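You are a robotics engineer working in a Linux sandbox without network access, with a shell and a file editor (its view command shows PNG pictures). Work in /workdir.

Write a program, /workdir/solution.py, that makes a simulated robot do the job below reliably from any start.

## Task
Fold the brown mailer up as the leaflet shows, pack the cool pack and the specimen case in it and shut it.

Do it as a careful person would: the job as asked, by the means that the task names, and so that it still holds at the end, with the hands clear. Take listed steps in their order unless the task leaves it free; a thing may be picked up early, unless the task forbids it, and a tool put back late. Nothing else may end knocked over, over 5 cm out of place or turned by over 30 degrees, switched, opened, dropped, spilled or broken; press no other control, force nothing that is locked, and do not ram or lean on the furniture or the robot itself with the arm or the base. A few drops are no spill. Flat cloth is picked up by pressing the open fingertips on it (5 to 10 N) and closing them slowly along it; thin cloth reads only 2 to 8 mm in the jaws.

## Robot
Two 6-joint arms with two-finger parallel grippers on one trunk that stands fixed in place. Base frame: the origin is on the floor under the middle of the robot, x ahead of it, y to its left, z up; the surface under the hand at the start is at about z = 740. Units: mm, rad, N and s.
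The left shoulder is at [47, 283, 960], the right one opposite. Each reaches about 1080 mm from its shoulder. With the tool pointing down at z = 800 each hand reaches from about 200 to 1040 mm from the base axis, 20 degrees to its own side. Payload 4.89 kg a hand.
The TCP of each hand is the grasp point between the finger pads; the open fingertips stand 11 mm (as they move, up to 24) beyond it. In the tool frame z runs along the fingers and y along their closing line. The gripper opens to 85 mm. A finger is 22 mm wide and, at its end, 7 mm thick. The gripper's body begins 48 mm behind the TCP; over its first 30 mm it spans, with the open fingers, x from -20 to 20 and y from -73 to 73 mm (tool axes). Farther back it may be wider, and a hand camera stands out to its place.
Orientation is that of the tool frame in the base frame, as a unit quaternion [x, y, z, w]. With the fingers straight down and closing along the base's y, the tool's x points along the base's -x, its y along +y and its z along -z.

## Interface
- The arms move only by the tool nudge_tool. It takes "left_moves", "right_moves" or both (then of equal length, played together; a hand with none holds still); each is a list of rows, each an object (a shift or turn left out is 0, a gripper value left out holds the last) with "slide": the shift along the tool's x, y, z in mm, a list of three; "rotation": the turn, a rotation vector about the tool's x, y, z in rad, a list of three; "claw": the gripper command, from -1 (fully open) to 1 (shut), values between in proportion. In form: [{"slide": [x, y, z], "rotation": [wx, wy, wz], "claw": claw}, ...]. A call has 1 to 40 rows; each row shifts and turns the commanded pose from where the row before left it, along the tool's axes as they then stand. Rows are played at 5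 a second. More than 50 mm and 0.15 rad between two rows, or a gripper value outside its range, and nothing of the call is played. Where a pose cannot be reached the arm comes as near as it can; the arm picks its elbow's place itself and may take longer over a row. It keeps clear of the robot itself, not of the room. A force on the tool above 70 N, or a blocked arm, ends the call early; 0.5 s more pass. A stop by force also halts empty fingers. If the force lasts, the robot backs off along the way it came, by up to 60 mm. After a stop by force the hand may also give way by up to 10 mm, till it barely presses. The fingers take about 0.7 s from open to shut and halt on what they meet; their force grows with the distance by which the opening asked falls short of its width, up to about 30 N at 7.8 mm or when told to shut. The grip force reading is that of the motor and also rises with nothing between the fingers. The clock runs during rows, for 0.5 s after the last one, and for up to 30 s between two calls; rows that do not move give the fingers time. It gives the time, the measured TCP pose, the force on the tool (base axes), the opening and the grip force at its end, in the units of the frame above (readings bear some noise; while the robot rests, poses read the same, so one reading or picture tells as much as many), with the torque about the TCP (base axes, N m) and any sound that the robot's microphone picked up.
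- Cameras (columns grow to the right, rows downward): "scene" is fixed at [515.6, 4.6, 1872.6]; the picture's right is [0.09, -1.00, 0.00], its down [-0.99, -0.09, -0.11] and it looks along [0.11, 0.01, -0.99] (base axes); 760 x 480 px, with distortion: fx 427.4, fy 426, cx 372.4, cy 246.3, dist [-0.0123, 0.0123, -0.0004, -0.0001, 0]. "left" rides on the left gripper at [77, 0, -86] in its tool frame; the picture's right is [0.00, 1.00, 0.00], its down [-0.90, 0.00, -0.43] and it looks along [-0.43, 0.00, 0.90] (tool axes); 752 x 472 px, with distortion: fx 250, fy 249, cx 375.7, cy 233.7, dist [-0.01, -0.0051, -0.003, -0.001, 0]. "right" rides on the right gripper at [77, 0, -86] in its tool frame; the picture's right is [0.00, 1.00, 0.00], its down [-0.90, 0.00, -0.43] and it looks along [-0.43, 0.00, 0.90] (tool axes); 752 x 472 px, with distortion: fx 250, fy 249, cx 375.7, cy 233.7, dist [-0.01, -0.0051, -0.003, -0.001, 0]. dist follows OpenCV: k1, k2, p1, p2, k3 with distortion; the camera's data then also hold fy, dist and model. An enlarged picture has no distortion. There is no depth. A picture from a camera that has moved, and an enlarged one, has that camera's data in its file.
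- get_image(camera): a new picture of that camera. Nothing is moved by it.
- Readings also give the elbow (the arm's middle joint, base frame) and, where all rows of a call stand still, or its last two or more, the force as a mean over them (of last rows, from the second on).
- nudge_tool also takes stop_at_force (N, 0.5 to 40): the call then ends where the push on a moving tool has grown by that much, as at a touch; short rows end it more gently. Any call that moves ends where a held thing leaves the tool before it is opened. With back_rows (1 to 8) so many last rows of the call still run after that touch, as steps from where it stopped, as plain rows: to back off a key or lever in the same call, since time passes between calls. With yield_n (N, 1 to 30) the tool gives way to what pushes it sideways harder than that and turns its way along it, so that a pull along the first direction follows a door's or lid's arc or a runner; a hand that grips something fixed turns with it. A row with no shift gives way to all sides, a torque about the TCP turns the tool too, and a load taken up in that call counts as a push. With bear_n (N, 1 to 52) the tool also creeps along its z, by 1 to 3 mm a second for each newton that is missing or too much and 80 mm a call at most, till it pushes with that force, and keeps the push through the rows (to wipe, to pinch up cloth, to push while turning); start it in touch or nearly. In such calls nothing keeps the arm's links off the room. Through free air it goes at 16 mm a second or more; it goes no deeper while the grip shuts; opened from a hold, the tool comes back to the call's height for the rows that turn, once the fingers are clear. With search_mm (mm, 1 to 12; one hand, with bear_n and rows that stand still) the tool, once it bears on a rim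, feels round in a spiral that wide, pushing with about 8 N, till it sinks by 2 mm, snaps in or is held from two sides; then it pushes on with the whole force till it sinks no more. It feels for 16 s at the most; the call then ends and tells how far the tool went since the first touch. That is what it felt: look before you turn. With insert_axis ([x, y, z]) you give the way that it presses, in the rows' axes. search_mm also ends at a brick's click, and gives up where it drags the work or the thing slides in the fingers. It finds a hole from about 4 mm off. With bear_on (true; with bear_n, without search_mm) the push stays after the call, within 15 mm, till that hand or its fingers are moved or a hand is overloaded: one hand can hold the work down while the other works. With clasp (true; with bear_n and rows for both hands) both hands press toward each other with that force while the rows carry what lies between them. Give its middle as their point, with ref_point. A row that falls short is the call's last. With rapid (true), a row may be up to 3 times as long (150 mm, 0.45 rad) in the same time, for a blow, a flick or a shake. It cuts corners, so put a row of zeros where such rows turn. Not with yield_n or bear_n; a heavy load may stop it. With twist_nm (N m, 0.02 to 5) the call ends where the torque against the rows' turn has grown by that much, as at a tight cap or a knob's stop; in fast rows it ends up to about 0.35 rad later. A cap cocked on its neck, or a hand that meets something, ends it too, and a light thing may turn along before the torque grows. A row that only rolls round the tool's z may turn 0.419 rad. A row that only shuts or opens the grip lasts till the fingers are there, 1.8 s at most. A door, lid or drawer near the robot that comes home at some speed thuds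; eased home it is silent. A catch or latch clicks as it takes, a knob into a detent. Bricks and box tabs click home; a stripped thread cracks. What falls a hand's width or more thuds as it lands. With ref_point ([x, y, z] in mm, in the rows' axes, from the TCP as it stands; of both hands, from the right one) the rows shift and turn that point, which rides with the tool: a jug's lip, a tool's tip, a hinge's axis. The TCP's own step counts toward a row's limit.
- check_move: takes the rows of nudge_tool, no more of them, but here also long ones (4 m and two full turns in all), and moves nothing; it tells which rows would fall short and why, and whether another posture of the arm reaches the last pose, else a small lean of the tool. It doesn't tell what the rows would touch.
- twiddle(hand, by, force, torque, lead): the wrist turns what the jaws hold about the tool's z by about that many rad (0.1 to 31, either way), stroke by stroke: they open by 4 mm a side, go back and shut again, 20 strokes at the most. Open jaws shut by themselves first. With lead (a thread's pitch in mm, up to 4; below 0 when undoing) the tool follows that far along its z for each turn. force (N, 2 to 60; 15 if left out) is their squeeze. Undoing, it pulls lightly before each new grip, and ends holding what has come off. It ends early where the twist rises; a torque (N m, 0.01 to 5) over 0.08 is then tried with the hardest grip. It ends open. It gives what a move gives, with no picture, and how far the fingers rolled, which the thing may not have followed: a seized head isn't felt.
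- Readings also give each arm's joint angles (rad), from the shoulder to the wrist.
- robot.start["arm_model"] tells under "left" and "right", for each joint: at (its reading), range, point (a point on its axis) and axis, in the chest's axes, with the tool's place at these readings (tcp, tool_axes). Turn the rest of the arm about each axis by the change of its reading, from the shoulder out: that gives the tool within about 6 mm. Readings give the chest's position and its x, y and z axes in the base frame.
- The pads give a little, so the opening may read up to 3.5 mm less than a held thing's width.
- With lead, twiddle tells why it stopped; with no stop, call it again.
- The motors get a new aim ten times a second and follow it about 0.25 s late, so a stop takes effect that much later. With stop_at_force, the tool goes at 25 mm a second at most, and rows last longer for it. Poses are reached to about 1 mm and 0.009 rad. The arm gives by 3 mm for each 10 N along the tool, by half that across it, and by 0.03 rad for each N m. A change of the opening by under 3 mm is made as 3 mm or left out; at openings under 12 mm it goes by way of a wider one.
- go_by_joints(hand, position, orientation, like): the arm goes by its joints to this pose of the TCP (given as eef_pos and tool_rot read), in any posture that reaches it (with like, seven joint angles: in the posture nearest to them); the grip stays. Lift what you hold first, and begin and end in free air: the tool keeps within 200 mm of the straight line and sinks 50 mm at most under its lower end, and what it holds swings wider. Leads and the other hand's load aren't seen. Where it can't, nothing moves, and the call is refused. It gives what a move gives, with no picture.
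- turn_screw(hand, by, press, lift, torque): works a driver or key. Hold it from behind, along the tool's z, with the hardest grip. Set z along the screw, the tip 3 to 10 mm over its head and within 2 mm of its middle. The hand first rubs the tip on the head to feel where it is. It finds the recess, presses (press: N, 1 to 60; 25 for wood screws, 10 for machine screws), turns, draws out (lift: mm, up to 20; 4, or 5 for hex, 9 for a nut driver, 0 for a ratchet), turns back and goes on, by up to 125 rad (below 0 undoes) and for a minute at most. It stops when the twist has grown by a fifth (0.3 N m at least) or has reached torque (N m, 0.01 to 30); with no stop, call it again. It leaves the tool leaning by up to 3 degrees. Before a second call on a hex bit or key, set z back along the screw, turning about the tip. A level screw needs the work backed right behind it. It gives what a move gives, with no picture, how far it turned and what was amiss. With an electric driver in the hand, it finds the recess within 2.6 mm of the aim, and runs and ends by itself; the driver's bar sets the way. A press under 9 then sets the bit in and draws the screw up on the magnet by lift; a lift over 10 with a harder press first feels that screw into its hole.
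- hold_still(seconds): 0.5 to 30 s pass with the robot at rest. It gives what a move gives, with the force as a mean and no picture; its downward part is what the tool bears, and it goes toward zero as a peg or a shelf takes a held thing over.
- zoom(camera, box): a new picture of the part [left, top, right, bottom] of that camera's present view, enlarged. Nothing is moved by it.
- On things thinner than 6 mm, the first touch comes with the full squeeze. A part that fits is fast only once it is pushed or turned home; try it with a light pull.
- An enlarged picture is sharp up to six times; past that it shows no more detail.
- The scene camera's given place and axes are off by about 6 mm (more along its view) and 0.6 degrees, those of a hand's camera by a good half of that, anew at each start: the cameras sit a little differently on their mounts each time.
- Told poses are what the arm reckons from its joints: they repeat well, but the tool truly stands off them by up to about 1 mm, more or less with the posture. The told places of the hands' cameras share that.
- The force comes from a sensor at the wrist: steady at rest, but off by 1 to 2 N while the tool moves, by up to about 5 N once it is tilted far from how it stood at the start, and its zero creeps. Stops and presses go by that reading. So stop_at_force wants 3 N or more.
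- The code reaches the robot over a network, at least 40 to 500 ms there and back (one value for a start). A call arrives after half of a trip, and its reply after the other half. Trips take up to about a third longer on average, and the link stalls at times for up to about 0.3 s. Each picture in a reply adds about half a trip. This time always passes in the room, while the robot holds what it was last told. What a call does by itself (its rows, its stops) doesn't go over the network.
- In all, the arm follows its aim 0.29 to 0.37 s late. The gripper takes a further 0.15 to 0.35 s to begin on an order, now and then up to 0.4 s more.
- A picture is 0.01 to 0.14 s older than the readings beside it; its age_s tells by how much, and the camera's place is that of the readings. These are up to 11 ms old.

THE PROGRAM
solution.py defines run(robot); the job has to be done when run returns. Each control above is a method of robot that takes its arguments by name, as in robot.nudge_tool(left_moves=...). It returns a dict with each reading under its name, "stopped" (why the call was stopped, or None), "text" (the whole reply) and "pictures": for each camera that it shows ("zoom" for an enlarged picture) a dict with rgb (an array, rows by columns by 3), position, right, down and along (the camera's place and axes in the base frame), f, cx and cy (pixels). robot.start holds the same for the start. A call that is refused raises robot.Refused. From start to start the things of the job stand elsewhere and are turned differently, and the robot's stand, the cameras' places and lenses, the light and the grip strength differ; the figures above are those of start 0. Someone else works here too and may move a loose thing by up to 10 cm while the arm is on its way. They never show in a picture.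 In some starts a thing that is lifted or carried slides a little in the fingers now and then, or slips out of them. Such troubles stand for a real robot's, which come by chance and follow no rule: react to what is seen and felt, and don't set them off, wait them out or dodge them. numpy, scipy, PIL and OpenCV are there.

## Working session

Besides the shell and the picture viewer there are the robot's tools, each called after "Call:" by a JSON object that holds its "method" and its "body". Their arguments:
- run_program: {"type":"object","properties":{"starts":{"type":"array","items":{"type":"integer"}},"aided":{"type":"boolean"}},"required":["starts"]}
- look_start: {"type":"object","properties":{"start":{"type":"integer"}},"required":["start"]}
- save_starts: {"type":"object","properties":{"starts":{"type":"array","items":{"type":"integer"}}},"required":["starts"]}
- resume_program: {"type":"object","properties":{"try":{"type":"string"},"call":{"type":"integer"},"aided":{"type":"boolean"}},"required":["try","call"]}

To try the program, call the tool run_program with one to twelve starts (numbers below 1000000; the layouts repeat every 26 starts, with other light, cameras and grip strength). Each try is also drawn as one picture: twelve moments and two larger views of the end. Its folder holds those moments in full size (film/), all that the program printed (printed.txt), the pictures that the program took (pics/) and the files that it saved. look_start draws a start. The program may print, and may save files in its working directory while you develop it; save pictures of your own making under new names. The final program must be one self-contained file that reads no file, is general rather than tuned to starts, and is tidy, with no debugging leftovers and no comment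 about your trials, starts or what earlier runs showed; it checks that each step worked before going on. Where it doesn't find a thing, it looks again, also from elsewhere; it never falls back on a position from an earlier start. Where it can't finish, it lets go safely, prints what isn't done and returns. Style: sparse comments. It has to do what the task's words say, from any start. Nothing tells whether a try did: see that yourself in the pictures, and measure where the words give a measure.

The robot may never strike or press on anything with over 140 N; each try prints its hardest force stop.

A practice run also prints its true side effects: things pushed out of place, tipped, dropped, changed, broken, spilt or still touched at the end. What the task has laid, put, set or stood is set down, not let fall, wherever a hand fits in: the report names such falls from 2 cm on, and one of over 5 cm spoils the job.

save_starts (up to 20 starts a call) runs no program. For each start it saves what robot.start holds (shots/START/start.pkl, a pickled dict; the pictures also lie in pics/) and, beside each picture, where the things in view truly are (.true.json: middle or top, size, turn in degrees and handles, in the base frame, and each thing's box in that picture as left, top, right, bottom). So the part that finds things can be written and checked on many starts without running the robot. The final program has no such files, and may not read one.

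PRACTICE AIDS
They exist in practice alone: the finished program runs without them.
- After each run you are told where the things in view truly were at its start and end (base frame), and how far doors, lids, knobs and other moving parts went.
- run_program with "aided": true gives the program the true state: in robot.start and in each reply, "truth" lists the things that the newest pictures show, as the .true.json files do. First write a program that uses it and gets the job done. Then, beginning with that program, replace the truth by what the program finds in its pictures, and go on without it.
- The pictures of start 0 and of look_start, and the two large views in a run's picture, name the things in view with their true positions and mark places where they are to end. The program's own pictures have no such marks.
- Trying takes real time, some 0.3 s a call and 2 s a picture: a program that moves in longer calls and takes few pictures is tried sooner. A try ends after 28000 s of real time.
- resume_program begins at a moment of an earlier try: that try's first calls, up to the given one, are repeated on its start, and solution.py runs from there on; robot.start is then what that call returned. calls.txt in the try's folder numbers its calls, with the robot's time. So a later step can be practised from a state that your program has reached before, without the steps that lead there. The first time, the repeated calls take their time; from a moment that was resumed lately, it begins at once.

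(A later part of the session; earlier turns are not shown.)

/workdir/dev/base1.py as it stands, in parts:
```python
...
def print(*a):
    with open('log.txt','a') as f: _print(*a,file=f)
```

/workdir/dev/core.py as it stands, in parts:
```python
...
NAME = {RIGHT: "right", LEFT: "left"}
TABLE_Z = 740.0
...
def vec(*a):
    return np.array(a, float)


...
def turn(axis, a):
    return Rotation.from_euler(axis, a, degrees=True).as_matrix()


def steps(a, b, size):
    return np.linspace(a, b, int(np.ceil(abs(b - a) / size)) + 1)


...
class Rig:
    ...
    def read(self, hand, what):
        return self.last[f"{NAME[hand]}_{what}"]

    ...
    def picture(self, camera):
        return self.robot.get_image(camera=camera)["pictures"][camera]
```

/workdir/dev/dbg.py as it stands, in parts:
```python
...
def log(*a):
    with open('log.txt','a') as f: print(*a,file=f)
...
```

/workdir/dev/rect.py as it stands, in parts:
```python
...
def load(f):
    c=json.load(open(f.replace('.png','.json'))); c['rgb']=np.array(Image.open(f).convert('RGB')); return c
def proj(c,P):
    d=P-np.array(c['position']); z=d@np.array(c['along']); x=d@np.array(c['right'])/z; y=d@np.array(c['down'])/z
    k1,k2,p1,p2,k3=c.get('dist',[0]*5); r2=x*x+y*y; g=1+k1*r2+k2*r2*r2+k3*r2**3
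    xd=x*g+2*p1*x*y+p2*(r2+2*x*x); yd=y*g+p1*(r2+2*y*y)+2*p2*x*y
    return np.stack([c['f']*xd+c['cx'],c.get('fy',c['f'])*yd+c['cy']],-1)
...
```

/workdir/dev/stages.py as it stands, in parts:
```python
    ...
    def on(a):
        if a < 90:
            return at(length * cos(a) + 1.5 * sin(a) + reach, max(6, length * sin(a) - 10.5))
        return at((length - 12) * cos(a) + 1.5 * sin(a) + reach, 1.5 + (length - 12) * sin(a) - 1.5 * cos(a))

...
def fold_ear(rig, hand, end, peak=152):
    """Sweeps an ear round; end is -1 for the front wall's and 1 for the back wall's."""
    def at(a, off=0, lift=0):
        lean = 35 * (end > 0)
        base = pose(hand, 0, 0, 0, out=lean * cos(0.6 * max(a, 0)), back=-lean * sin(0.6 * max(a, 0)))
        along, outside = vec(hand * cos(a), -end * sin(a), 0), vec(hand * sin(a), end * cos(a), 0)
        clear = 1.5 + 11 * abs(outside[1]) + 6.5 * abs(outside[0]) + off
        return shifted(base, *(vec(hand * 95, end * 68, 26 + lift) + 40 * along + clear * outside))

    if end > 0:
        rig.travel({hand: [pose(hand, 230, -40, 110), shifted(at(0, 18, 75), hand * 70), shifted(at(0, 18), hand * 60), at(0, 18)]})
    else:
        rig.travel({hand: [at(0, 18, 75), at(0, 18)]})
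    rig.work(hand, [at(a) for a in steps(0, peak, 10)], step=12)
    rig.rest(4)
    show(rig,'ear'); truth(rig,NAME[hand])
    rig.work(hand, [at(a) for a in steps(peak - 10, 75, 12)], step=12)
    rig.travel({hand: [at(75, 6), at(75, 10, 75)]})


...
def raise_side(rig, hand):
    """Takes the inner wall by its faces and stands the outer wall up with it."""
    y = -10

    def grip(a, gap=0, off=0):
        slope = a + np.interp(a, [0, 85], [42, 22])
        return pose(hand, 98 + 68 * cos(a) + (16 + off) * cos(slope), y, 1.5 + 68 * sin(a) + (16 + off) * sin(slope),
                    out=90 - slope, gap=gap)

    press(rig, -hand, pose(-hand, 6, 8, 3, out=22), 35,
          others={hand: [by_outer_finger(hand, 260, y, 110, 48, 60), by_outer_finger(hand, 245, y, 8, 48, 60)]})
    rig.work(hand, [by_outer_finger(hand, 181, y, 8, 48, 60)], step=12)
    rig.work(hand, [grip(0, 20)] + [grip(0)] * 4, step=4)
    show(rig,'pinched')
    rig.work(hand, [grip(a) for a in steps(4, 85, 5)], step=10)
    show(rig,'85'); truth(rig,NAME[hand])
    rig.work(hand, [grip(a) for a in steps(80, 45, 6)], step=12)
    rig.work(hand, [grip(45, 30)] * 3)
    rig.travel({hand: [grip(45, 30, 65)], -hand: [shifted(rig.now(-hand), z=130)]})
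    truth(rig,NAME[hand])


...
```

View /tmp/a.png

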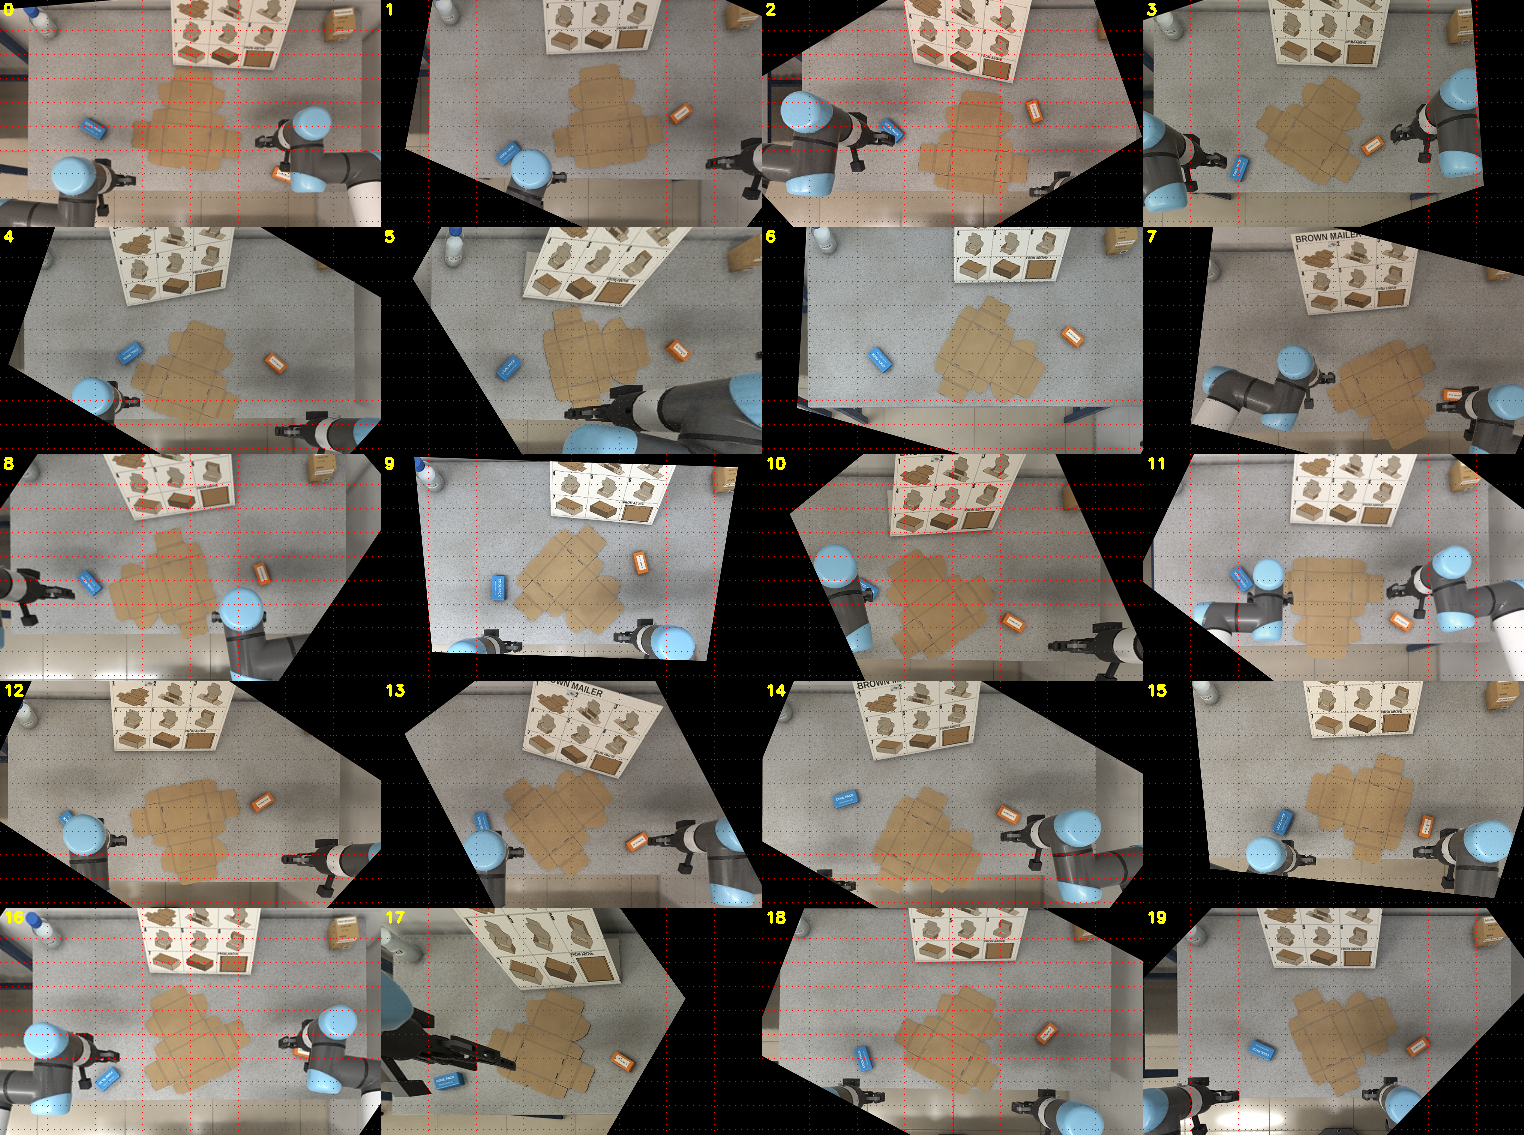

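```bash
cd /workdir/dev; cat ../runs/002_start0/pics/006_zoom.json; echo; cat ../runs/002_start0/pics/000_scene.json 2>/dev/null | head -c 900; echo; cat > col.py <<'E'
from rect import *
import json
np.set_printoptions(precision=2,suppress=True,linewidth=200)
def at(c,P,r=2):
    p=proj(c,np.array(P,float)); out=[]
    for u,v in np.atleast_2d(p):
        if r<u<c['rgb'].shape[1]-r-1 and r<v<c['rgb'].shape[0]-r-1: out.append(c['rgb'][int(v)-r:int(v)+r+1,int(u)-r:int(u)+r+1].reshape(-1,3))
    return np.median(np.vstack(out),0) if out else np.full(3,np.nan)
f=lambda c:np.array([np.log((c[0]+4)/(c[2]+4)),np.log((c[1]+4)**2/(c[0]+4)/(c[2]+4)),np.log(c[1]+4)])
for n in range(20):
    c=load(f'../shots/{n}/pics/000_scene.png')
    T={t['name']:t for t in json.load(open(f'../shots/{n}/pics/000_scene.true.json'))['things']}
    m=T['brown mailer']
    t=at(c,[(x,y,740) for x in(620,700,800,900,950) for y in range(-550,600,50)])
    print(n,t,f(t)[:2],'card',f(at(c,m['centre'],6))-f(t),'floor',f(at(c,[(420,y,740) for y in range(-200,200,40)]))-f(t),'leaf',f(at(c,[(1120,y,790) for y in range(-150,150,20)]))-f(t),
      'pack',f(at(c,T['cool pack']['centre'],5))-f(t))
E
python3 col.py
```

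```text
{"position": [515.6, 4.6, 1872.6], "right": [0.0861, -0.9963, 0.0], "down": [-0.99, -0.0855, -0.1125], "along": [0.1121, 0.0097, -0.9937], "f": 1072.2, "cx": 360.7, "cy": 393.9, "age_s": 0.061}
{"position": [515.6, 4.6, 1872.6], "right": [0.0861, -0.9963, 0.0], "down": [-0.99, -0.0855, -0.1125], "along": [0.1121, 0.0097, -0.9937], "f": 427.4, "cx": 372.4, "cy": 246.3, "fy": 426.0, "dist": [-0.0123, 0.0123, -0.0004, -0.0001, 0], "model": "radial", "age_s": 0.056}
0 [156. 135. 121.] [ 0.25 -0.03] card [0.33 0.16 0.  ] floor [ 0.03  0.06 -0.11] leaf [-0.06  0.05  0.33] pack [-0.98  0.24 -0.07]
1 [142. 129. 125.] [ 0.12 -0.06] card [ 0.39  0.17 -0.08] floor [ 0.12  0.1  -0.05] leaf [ 0.14  0.1  -0.09] pack [-1.03  0.31 -0.06]
2 [146. 129. 116.] [ 0.22 -0.02] card [0.33 0.1  0.04] floor [ 0.04  0.02 -0.16] leaf [-0.05  0.02  0.46] pack [-1.13  0.3  -0.01]
3 [131. 122. 110.] [0.17 0.03] card [ 0.38  0.16 -0.07] floor [0.08 0.07 0.04] leaf [-0.03  0.03  0.38] pack [-1.16  0.38  0.02]
4 [137. 131. 124.] [0.1  0.01] card [0.38 0.15 0.01] floor [ 0.11  0.07 -0.39] leaf [-0.01  0.04  0.35] pack [-0.99  0.26 -0.08]
5 [145. 133. 121.] [0.18 0.01] card [0.3  0.14 0.01] floor [-0.56  0.14  0.09] leaf [-0.08  0.05  0.44] pack [-1.05  0.22 -0.15]
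6 [163. 159. 158.] [ 0.03 -0.02] card [ 0.38  0.17 -0.06] floor [ 0.1   0.07 -0.01] leaf [-0.02  0.03 -0.04] pack [-1.07  0.37 -0.03]
7 [123. 113. 103.] [0.17 0.01] card [0.39 0.11 0.  ] floor [ 0.11  0.03 -0.16] leaf [0.   0.01 0.45] pack [-0.55  0.14  0.36]
8 [150. 142. 127.] [0.16 0.06] card [ 0.31  0.08 -0.01] floor [ 0.01  0.   -0.22] leaf [ 0.42  0.06 -0.27] pack [-1.07  0.22  0.  ]
9 [172. 162. 161.] [ 0.06 -0.05] card [0.34 0.17 0.02] floor [nan nan nan] leaf [-0.03  0.08  0.41] pack [-1.12  0.39 -0.06]
10 [130. 121. 107.] [0.19 0.05] card [0.37 0.1  0.02] floor [ 0.07  0.02 -0.31] leaf [-0.04 -0.    0.41] pack [-1.01  0.19  0.05]
11 [161. 154. 144.] [0.11 0.02] card [ 0.33  0.07 -0.01] floor [ 0.07 -0.    0.01] leaf [-0.03 -0.01  0.38] pack [-0.88  0.17 -0.09]
12 [152. 139. 123.] [0.21 0.03] card [ 0.35  0.12 -0.01] floor [ 0.1   0.04 -0.38] leaf [0.13 0.06 0.07] pack [-0.58  0.14  0.32]
13 [138. 125. 110.] [0.22 0.03] card [0.31 0.1  0.03] floor [ 0.06  0.01 -0.3 ] leaf [-0.08  0.01  0.43] pack [-1.08  0.2  -0.04]
14 [148. 139. 130.] [0.13 0.  ] card [ 0.37  0.14 -0.03] floor [ 0.12  0.06 -0.41] leaf [-0.01  0.04  0.25] pack [-1.03  0.3   0.  ]
15 [161. 141. 129.] [ 0.22 -0.04] card [ 0.33  0.19 -0.06] floor [nan nan nan] leaf [ 0.42  0.17 -0.19] pack [-1.17  0.34 -0.22]
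16 [166. 156. 141.] [0.16 0.04] card [0.29 0.09 0.02] floor [ 0.03  0.02 -0.12] leaf [-0.08  0.    0.4 ] pack [-1.03  0.2   0.05]
17 [132. 123. 107.] [0.2  0.07] card [0.33 0.11 0.  ] floor [0.04 0.05 0.17] leaf [-0.07  0.02  0.4 ] pack [-1.01  0.17  0.06]
18 [150. 136. 125.] [ 0.18 -0.01] card [0.29 0.17 0.01] floor [ 0.04  0.07 -0.41] leaf [ 0.33  0.12 -0.21] pack [-1.08  0.27 -0.04]
19 [140. 129. 122.] [ 0.13 -0.03] card [ 0.34  0.14 -0.06] floor [ 0.1   0.08 -0.45] leaf [ 0.43  0.12 -0.22] pack [-1.14  0.35  0.02]
```

```bash
cd /workdir/dev; ls ../runs/03[0-6]*/pics | tr '\n' ' ' | sed 's/[0-9]*_[a-z]*.json //g'; cat > warm.py <<'E'
from rect import *
import sys
ims=[]
for f in sys.argv[1:]:
    c=load(f); a=cv2.GaussianBlur(c['rgb'].astype(np.float32),(0,0),0.8)+6
    w=np.log(a[...,0]/a[...,2]); ok=(a[...,1]>60)
    t=np.median(w[ok&(np.abs(w-0.15)<0.2)])
    v=cv2.applyColorMap(np.clip((w-t+0.2)/1.0*255,0,255).astype(np.uint8),cv2.COLORMAP_TURBO)[...,::-1]
    ims.append(np.vstack([cv2.resize(c['rgb'],(500,315),interpolation=cv2.INTER_AREA),cv2.resize(v,(500,315),interpolation=cv2.INTER_AREA)]))
Image.fromarray(np.vstack([np.hstack(ims[i:i+3]) for i in range(0,len(ims),3)])).save('/tmp/a.png')
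E

```

```text
../runs/030_start0/pics: 126_scene.png 145_scene.png 152_right.png 159_right.png 173_left.png 181_left.png 186_scene.png 187_scene.png 195_left.png 200_left.png 207_right.png 212_right.png 213_scene.png 216_left.png 221_right.png 224_right.png 228_right.png 230_right.png 231_scene.png  ../runs/031_start0/pics: 216_right.png 217_scene.png 221_right.png 223_right.png 229_left.png 232_right.png 234_right.png 236_right.png 238_right.png 240_right.png 242_right.png 244_right.png 248_right.png 249_scene.png  ../runs/032_start0/pics: 247_right.png 249_right.png 251_right.png 253_right.png 255_right.png 258_right.png 260_right.png 262_right.png  ../runs/033_start0/pics: 217_right.png 218_scene.png 222_right.png 224_right.png 230_scene.png 232_right.png 235_right.png 237_right.png 239_right.png 241_right.png 243_right.png 245_right.png 248_right.png 251_scene.png  ../runs/034_start0/pics: 233_right.png 235_right.png 237_right.png 239_right.png 241_right.png 243_right.png 245_right.png 247_right.png 250_right.png 252_right.png  ../runs/035_start0/pics: 257_scene.png 258_scene.png 264_left.png 266_left.png 268_left.png 282_scene.png 283_scene.png 284_scene.png  ../runs/036_start0/pics: 285_scene.png 286_scene.png 287_scene.png 302_scene.png 303_scene.png 304_scene.png 315_scene.png 316_scene.png 321_right.png 323_right.png 326_right.png 328_right.png 332_right.png 336_scene.png 339_scene.png 343_left.png 345_left.png 349_left.png 351_left.png 355_left.png 358_scene.png 359_scene.png 363_left.png 
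```

```bash
cd /workdir/dev; python3 warm.py ../shots/0/pics/000_scene.png ../shots/8/pics/000_left.png ../shots/16/pics/000_right.png ../runs/030_start0/pics/207_right.png ../runs/030_start0/pics/181_left.png ../runs/036_start0/pics/332_right.png
```

```text
(no output)
```

View /tmp/a.png

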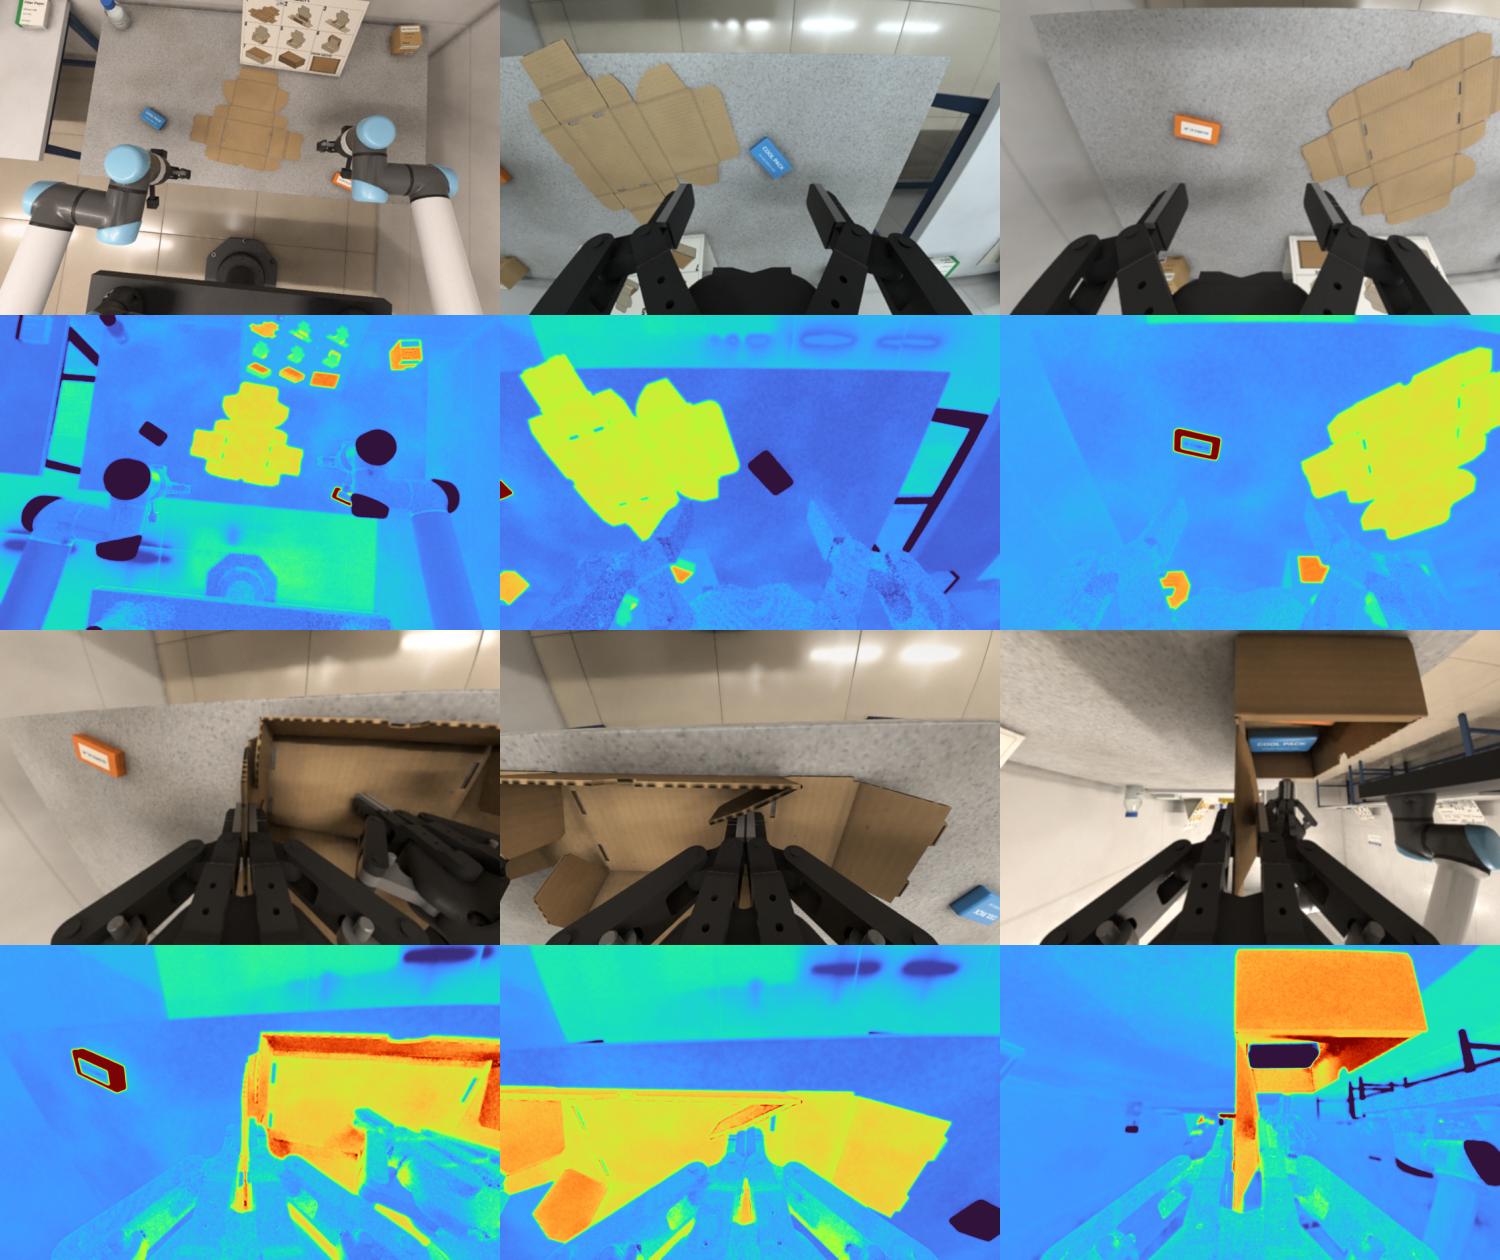

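```bash
cd /workdir/dev; cat > vision.py <<'E'


Panel = namedtuple("Panel", "parent hinge axis outlines")
CAMERAS = ("scene", "left", "right")
# How far each camera may sit off its told place (mm) and axes (degrees).
MOUNT_DOUBT = np.repeat([7, 0.6, 3.5, 0.35, 3.5, 0.35], 3)


def box(x0, x1, y0, y1):
    return [(x0, y0), (x1, y0), (x1, y1), (x0, y1)]


def mailer_panels():
    """The blank's panels as they lie flat, each after the one that it hangs on."""
    flap = [(83, 242), (83, 278), (81.5, 285.7), (77, 292), (70.7, 296.5), (63, 298)]
    ear = [(95, 66), (152, 66), (152, 104), (127, 117), (95, 120)]
    wing = [(87, 125), (100, 128), (115, 141), (128, 158), (139, 178), (139, 218), (87, 235)]
    inner = [[(166, -59), (224.5, -56), (224.5, 56), (166, 59)], box(224, 227.5, 23, 42), box(224, 227.5, -42, -23)]
    panels = {
        "floor": Panel(None, None, None, [box(-98, 98, -61.5, 61.5)]),
        "front wall": Panel("floor", (0, -61.5), (-1, 0), [box(-95, 95, -122, -61.5)]),
        "back wall": Panel("floor", (0, 61.5), (1, 0), [box(-95, 95, 61.5, 123)]),
        "lid": Panel("back wall", (0, 123), (1, 0), [box(-87, 87, 123, 242)]),
        "flap": Panel("lid", (0, 242), (1, 0), [flap + [(-x, y) for x, y in flap[::-1]]]),
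    }
    for hand, side in NAME.items():
        for name, parent, x, outlines in (
                ("outer wall", "floor", 98, [box(98, 159, -62, 62)]),
                ("wall top", f"{side} outer wall", 159, [box(159, 166, -61, 61)]),
                ("inner wall", f"{side} wall top", 166, inner),
                ("front ear", "front wall", 95, [np.multiply(ear, (1, -1))]),
                ("back ear", "back wall", 95, [ear]),
                ("wing", "lid", 87, [wing])):
            panels[f"{side} {name}"] = Panel(parent, (hand * x, 0), (0, -hand),
                                             [np.multiply(outline, (hand, 1)) for outline in outlines])
    return panels


class Thing:
    """Hinged slabs of one colour. The state is x, y, z and yaw in the base frame, then the hinges' angles."""

    def __init__(self, name, panels, thickness, warmth):
        self.name, self.panels, self.thickness, self.warmth = name, panels, thickness, warmth
        self.slot = {part: 3 + i for i, part in enumerate(panels) if i}
        self.state = np.r_[700, 0, TABLE_Z, -90, np.zeros(len(self.slot))]
        self.axes = np.array([(*panels[part].axis, 0) for part in self.slot], float).reshape(-1, 3)
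        self.flat, self.slabs = {}, []
        for part, panel in panels.items():
            solids = [[(x, y, z) for z in (0, thickness) for x, y in outline] for outline in panel.outlines]
            self.flat[part] = np.vstack(solids)
            for solid in solids:
                first = self.slabs[-1][-1] + 1 if self.slabs else 0
                self.slabs.append(first + np.arange(len(solid)))

    def __getitem__(self, part):
        return self.state[self.slot[part]]

    def __setitem__(self, part, angle):
        self.state[self.slot[part]] = angle

    def corners(self, state):
        folds = Rotation.from_rotvec(self.axes * np.radians(state[4:, None])).as_matrix() if self.slot else ()
        placed, out = {}, []
        for part, panel in self.panels.items():
            if panel.parent is None:
                rot, at = turn("z", state[3]), state[:3]
            else:
                (rot, at), fold = placed[panel.parent], folds[self.slot[part] - 4]
                hinge = vec(*panel.hinge, self.thickness / 2)
                rot, at = rot @ fold, at + rot @ (hinge - fold @ hinge)
            placed[part] = rot, at
            out.append(self.flat[part] @ rot.T + at)
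        return np.vstack(out)

    def silhouette(self, points, shape):
        mask = np.zeros(shape, np.uint8)
        fine = np.round(np.clip(points, -5000, 5000) * 16).astype(np.int32)
        for slab in self.slabs:
            cv2.fillConvexPoly(mask, cv2.convexHull(fine[slab]), 1, shift=4)
        return mask


def slab(name, length, width, warmth):
    return Thing(name, {name: Panel(None, None, None, [box(-length / 2, length / 2, -width / 2, width / 2)])}, 18, warmth)


def sample(image, points, outside=0.0):
    points = points.astype(np.float32).reshape(-1, points.shape[-2], 2)
    return cv2.remap(image, points, None, cv2.INTER_LINEAR, borderValue=outside)


class View:
    """A picture, reduced to how much warmer than the table each pixel is."""

    def __init__(self, camera, picture):
        self.slot = 6 * CAMERAS.index(camera)
        self.position = vec(*picture["position"])
        self.rot = np.transpose([picture[axis] for axis in ("right", "down", "along")])
        self.f, self.centre = picture["f"], vec(picture["cx"], picture["cy"])
        rgb = np.asarray(picture["rgb"], np.float32)
        if picture.get("dist") is not None:
            lens, plain = ([[self.f, 0, self.centre[0]], [0, fy, self.centre[1]], [0, 0, 1]]
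                           for fy in (picture["fy"], self.f))
            rgb = cv2.undistort(rgb, np.array(lens), vec(*picture["dist"]), None, np.array(plain))
        rgb = cv2.GaussianBlur(rgb, (0, 0), 0.7) + 6
        warmth, self.light = np.log(rgb[..., 0] / rgb[..., 2]), np.log(rgb[..., 1])
        grey = (rgb[..., 1] > 75) & (np.abs(warmth - 0.15) < 0.3)
        if not grey.any():
            grey[:] = True
        self.warmth = warmth - np.percentile(warmth[grey], 25)
        self.dark = self.light < np.median(self.light[grey]) - 0.75
        self.maps = {}

    def project(self, points, mounts):
        mount = mounts[self.slot:self.slot + 6]
        q = ((points - self.position) @ self.rot - mount[:3]) @ cv2.Rodrigues(np.radians(mount[3:]))[0]
        depth = np.maximum(q[..., 2], 10)
        return self.f * q[..., :2] / depth[..., None] + self.centre, depth

    def colour(self, thing):
        """Per pixel: the share of the thing's colour, and evidence for (+1) or against (-1) it, 0 where hidden."""
        if thing.name not in self.maps:
            share = self.warmth / thing.warmth
            hidden = self.dark & (share < 0.8)
            evidence = np.clip((share - 0.62) / 0.2, -1, 1)
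            if thing.slot:
                hidden |= (share < -0.5) | (share > 2.9)
            else:
                # The print on the packed things is white.
                rims, _ = cv2.findContours((evidence > 0).astype(np.uint8), cv2.RETR_EXTERNAL, cv2.CHAIN_APPROX_SIMPLE)
                cv2.drawContours(evidence, rims, -1, 1, cv2.FILLED)
            evidence[cv2.dilate(hidden.astype(np.uint8), np.ones((3, 3), np.uint8)) > 0] = 0
            self.maps[thing.name] = share, evidence
        return self.maps[thing.name]

    def overlap(self, thing, corners, mounts):
        """The area (mm²) of the thing's silhouette that has its colour, less the area that has not."""
        points, depth = self.project(corners, mounts)
        evidence = self.colour(thing)[1]
        return cv2.sumElems(evidence * thing.silhouette(points, evidence.shape))[0] * (np.median(depth) / self.f) ** 2

    def edges(self, thing, corners, mounts, reach):
        """Looks across the thing's outline for the real one, up to reach mm away."""
        share, evidence = self.colour(thing)
        points, depth = self.project(corners, mounts)
        mask = thing.silhouette(points, share.shape).astype(np.float32)
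        spots = []
        for solid in thing.slabs:
            hull = solid[cv2.convexHull(points[solid].astype(np.float32), returnPoints=False)[:, 0]]
            for a, b in zip(hull, np.roll(hull, -1)):
                n = int(np.linalg.norm(points[a] - points[b]) * min(depth[[a, b]]) / self.f / 6)
                if min(depth[[a, b]]) > 25:
                    spots += [(a, b, (i + 0.5) / n) for i in range(n)]
        a, b, t = np.array(spots or [(0, 1, 0)]).T
        a, b = a.astype(int), b.astype(int)
        along = points[b] - points[a]
        normal = along[:, ::-1] * (1, -1) / (np.linalg.norm(along, axis=1)[:, None] + 1e-9)
        at, scale = points[a] + t[:, None] * along, (depth[a] + t * (depth[b] - depth[a])) / self.f
        free = sample(mask, at[:, None] + vec(2, 4, 6)[:, None] * normal[:, None], 1).max(1) < 0.5
        span = int(min(40, max(3, reach / scale.min()))) + 4
        offsets = np.arange(-span, span + 1.0)
        line = at[:, None] + offsets[:, None] * normal[:, None]
        level, sign = sample(share, line), sample(evidence, line)
        drop = (level[:, :-2] - level[:, 2:])[:, 1:-1]
        middle = offsets[3:-3]
        near = np.abs(middle) * scale[:, None] <= np.maximum(reach, 2 * scale[:, None])
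        fits = near & (sign[:, :-6] > 0.3) & (sign[:, 6:] < -0.2) & (level[:, :-6] - level[:, 6:] > 0.35)
        score = np.where(fits, drop[:, 1:-1] / (1 + (middle * scale[:, None] / reach) ** 2), 0)
        best, rows = score.argmax(1), np.arange(len(at))
        before, peak, after = (drop[rows, best + i] for i in range(3))
        offset = middle[best] + np.clip((after - before) / np.maximum(2 * (2 * peak - before - after), 1e-3), -1, 1)
        found = free & (score[rows, best] > 0)
        clear = free & (np.abs(sign[:, [span - 3, span + 3]]).min(1) > 0.2)
        target = np.sum(at * normal, 1) + offset

        def misfit(corners, mounts):
            points = self.project(corners, mounts)[0]
            return ((np.sum((points[a] + t[:, None] * (points[b] - points[a])) * normal, 1) - target) * scale)[found]

        return misfit, np.sum(clear | found)

    def top_down(self, image, mounts, xs, ys, z=TABLE_Z):
        """The image as it lies on a level plane; rows go along x and columns along y."""
        points, depth = self.project(np.stack(np.broadcast_arrays(xs[:, None], ys, z), -1), mounts)
        return sample(image, np.where(depth[..., None] > 10, points, -9))


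def fit(thing, views, mounts, doubt, mount_doubt=0.0):
    """Fits the thing's outline to the views. Gives the mounts, the share of the outline met and its length in mm."""
    n = len(thing.state)
    u, prior = np.r_[thing.state, mounts], np.r_[thing.state, 0 * mounts]
    doubt = np.r_[doubt, mount_doubt * MOUNT_DOUBT]
    free = np.flatnonzero(doubt)
    for reach in (20, 14, 10, 6, 4, 3):
        misfits, counts = zip(*(view.edges(thing, thing.corners(u[:n]), u[n:], reach) for view in views))

        def residual(v):
            corners = thing.corners(v[:n])
            return np.concatenate([misfit(corners, v[n:]) for misfit in misfits])

        r = residual(u)
        slope = np.transpose([(residual(u + 0.01 * (np.arange(len(u)) == i)) - r) / 0.01 for i in free])
        step = np.zeros(len(free))
        for _ in range(6):
            weight = 1 / (1 + ((r + slope @ step) / (reach / 4)) ** 2) / (reach / 3) ** 2
            step = -np.linalg.solve(slope.T * weight @ slope + np.diag(doubt[free] ** -2.0),
                                    slope.T @ (weight * r) + (u - prior)[free] / doubt[free] ** 2)
        u[free] += step
    thing.state = u[:n]
    met = np.sum(np.abs(r + slope @ step) < 2)
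    return u[n:], met / max(1, sum(counts)), 6 * met


def search(thing, views, mounts, yaws):
    """Puts the thing where, on the whole table, its silhouette matches best."""
    cell, radius = (4, 90) if thing.slot else (3, 24)
    xs, ys = np.arange(200, 1300, cell), np.arange(-900, 900, cell)
    z = TABLE_Z + thing.thickness
    grounds = [view.top_down(view.colour(thing)[1], mounts, xs, ys, z) for view in views]
    on_table = ((xs > 480) & (xs < 1000))[:, None] & (np.abs(ys) < 640)
    best = (-np.inf,)
    for yaw in yaws:
        corners, score = thing.corners(np.r_[thing.state[:3], yaw, thing.state[4:]]), 0
        for view, ground in zip(views, grounds):
            rays = corners - view.position
            cast = view.position + rays * (z - view.position[2]) / np.minimum(rays[:, 2:], -50)
            mask = thing.silhouette((cast - thing.state[:3])[:, 1::-1] / cell + radius, (2 * radius + 1,) * 2)
            rim = cv2.dilate(mask, np.ones((9, 9), np.uint8)) - mask
            score = score + cv2.filter2D(ground, -1, mask.astype(np.float32) - rim, borderType=cv2.BORDER_CONSTANT)
        i, j = np.unravel_index(np.argmax(np.where(on_table, score, -np.inf)), score.shape)
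        best = max(best, (score[i, j], xs[i], ys[j], yaw))
    thing.state[[0, 1, 3]] = best[1:]


def sweep(thing, views, mounts, part, low, high):
    """Sets a hinge to the angle whose silhouette matches best; in doubt it stays near the expected one."""
    expected, angles, scores = thing[part], steps(low, high, 4), []
    for angle in angles:
        thing[part] = angle
        corners = thing.corners(thing.state)
        scores.append(sum(view.overlap(thing, corners, mounts) for view in views) - 4 * abs(angle - expected))
    thing[part] = angles[np.argmax(scores)]
E
cat > vt.py <<'E'
import time,json,sys
exec(open('/workdir/dev/core.py').read()); exec(open('/workdir/dev/vision.py').read())
from rect import load
from PIL import Image
np.set_printoptions(precision=1,suppress=True,linewidth=200)
def overlay(pic,view,things,mounts):
    im=pic['rgb'].copy()
    if pic.get('dist') is not None:
        K=lambda fy:np.array([[pic['f'],0,pic['cx']],[0,fy,pic['cy']],[0,0,1]]); im=cv2.undistort(im,K(pic['fy']),np.array(pic['dist'],float),None,K(pic['f']))
    for th in things:
        p=view.project(th.corners(th.state),mounts)[0]
        for s in th.slabs: cv2.polylines(im,[cv2.convexHull(np.round(np.clip(p[s],-5000,5000)*16).astype(np.int32))],True,(0,255,0),1,cv2.LINE_AA,4)
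    return im
if __name__=='__main__':
  for n in range(20):
    pics=[load(f'../shots/{n}/pics/000_{c}.png') for c in CAMERAS]
    T={t['name']:t for t in json.load(open(f'../shots/{n}/pics/000_scene.true.json'))['things']}
    t0=time.process_time()
    views=[View(c,p) for c,p in zip(CAMERAS,pics)]
    m=Thing('brown mailer',mailer_panels(),3,0.36); mounts=np.zeros(18)
    search(m,views,mounts,range(0,360,5)); t1=time.process_time()
    mounts,q,L=fit(m,views,mounts,np.r_[30,30,0,8,np.zeros(16)],1); t2=time.process_time()
    err=lambda th,p:np.r_[th.state[:2]-T[th.name]['centre'][:2],(th.state[3]-T[th.name]['yaw']+p/2)%p-p/2] if th.name in T else None
    print(n,err(m,360),round(q,2),L,'t',round(t1-t0,1),round(t2-t1,1),end=' ')
    for it in(slab('cool pack',100,52,-0.95),slab('specimen case',88,44,1.25)):
        search(it,views,mounts,range(0,180,15)); _,q,L=fit(it,views,mounts,vec(30,30,0,20)); print('|',err(it,180),round(q,2),L,end=' ')
    print(round(time.process_time()-t2,1))
E
python3 vt.py
```

```text
0 [ 3.  -4.1 -0.1] 0.94 3732 t 2.5 0.2 | [ 6.3 -2.1 -0.7] 0.69 324 | [ 1.4 -4.8 -0.6] 0.8 504 1.3
1 [ 2.8 -1.3  0.2] 0.94 3774 t 2.5 0.2 | [ 5.8 -0.6  1.5] 0.6 402 | [ 4.5 -2.3 -1.3] 0.71 504 1.2
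2 [2.5 0.4 0.3] 0.95 3948 t 2.5 0.2 | [4.  2.3 0.8] 0.6 462 | [ 4.7 -0.6 -0.1] 0.76 576 1.3
3 [ 1.3 -4.  -0.1] 0.95 3738 t 2.6 0.2 | [ 2.4 -4.8 -0.1] 0.66 378 | [ 1.9 -4.5 -0.8] 0.98 678 1.4
4 [ 2.3 -1.  -0.2] 0.96 3840 t 2.6 0.2 | [ 1.1 -0.9  3.7] 0.5 420 | [ 3.8 -3.6 -0.9] 0.79 492 1.3
5 [ 1.1 -1.7  0.1] 0.96 3510 t 2.3 0.1 | [-0.4 -0.9 -0.7] 0.42 336 | [ 3.7 -4.3  0.1] 0.64 492 0.9
6 [0.2 1.8 0.5] 0.95 2790 t 1.9 0.2 | [-3.2  0.6  0.3] 0.67 258 | [ 3.4 -0.8 -0.3] 0.6 288 0.9
7 [-0.3  0.4 -0.1] 0.96 3948 t 1.8 0.2 | [-0.8 -1.  -5.4] 0.3 246 | [ 0.7 -1.4  0.3] 0.77 300 0.9
8 [ 0.3  1.8 -0.3] 0.93 3870 t 1.8 0.1 | [ 3.3  3.9 -0.4] 0.5 414 | [ 1.4  1.  -0.1] 0.91 402 0.9
9 [-1.5 -1.7 -0.1] 0.97 3894 t 2.5 0.2 | [-2.2 -3.1 -0.3] 0.6 426 | [-1.7 -2.7 -0.8] 0.81 564 1.2
10 [0.9 0.8 0.2] 0.94 3948 t 2.5 0.2 | [ 2.9 -0.  -0.1] 0.69 510 | [0.2 0.1 0.1] 0.88 432 1.3
11 [-0.4  0.9  0.1] 0.96 4098 t 1.9 0.1 | [1.9 2.6 0.3] 0.68 510 | [ 0.2 -0.3 -0.2] 0.92 612 0.9
12 [ 0.6 -2.8 -0. ] 0.94 4236 t 1.9 0.1 | [-0.  -3.8  0.4] 0.6 336 | [ 0.6 -3.1 -0.9] 0.74 528 0.9
13 [-0.3 -3.7 -0.4] 0.95 3930 t 1.9 0.2 | [-1.9 -4.3  0.5] 0.67 378 | [-0.7 -4.2 -0.8] 0.93 684 0.9
14 [-2.5 -3.6 -0.2] 0.94 3564 t 1.8 0.1 | [-3.6 -4.  -3.1] 0.46 348 | [-1.7 -4.5 -0.1] 0.84 564 1.0
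15 [ 0.8 -0.2  0.2] 0.96 3576 t 1.9 0.1 | [ 1.3 -0.1 -0.7] 0.78 456 | [ 0.3  0.2 -0.3] 0.81 588 1.2
16 [ 3.  -4.5 -0.3] 0.95 3888 t 2.1 0.1 | [ 2.7 -4.   0.4] 0.73 438 | [ 1.9 -5.1 -1. ] 0.83 288 0.9
17 [ 0.9 -2.9  0.1] 0.96 3570 t 1.8 0.1 | [ 0.3 -1.6 -0.6] 0.65 480 | [-0.6 -3.5 -0.2] 1.0 420 1.2
18 [ 1.7 -3.8 -0.1] 0.93 3696 t 1.9 0.1 | [ 1.6 -5.2  0.3] 0.4 330 | [ 1.4 -5.6 -1. ] 0.71 480 0.9
19 [ 0.2 -3.1 -0. ] 0.94 3762 t 2.2 0.2 | [ 2.3 -3.1 -0.2] 0.67 564 | [ 0.4 -5.4 -1.1] 0.94 564 1.2
```

```bash
cd /workdir/dev; cat > vt2.py <<'E'
from vt import *
rows=[]
for n in (7,18,5,10):
    pics=[load(f'../shots/{n}/pics/000_{c}.png') for c in CAMERAS]
    views=[View(c,p) for c,p in zip(CAMERAS,pics)]
    m=Thing('brown mailer',mailer_panels(),3,0.36); mounts=np.zeros(18)
    search(m,views,mounts,range(0,360,10)); mounts,q,L=fit(m,views,mounts,np.r_[30,30,0,8,np.zeros(16)],1)
    row=[]
    for it,k in((slab('cool pack',100,52,-0.95),1),(slab('specimen case',88,44,1.25),2)):
        search(it,views,mounts,range(0,180,15)); _,q,L=fit(it,views,mounts,vec(30,30,0,20))
        c=views[k].project(it.state[None,:3],mounts)[0][0]
        crop=lambda im:cv2.resize(cv2.getRectSubPix(im,(100,100),tuple(c)),(250,250),interpolation=cv2.INTER_CUBIC)
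        share,ev=views[k].colour(it)
        g=lambda a:np.dstack([np.clip(a,0,255).astype(np.uint8)]*3)
        row+=[crop(overlay(pics[k],views[k],[it],mounts)),crop(g(share*150+50)),crop(g(ev*120+128))]
    rows.append(np.hstack(row))
Image.fromarray(np.vstack(rows)).save('/tmp/a.png')
E
python3 vt2.py
```

```text
(no output)
```

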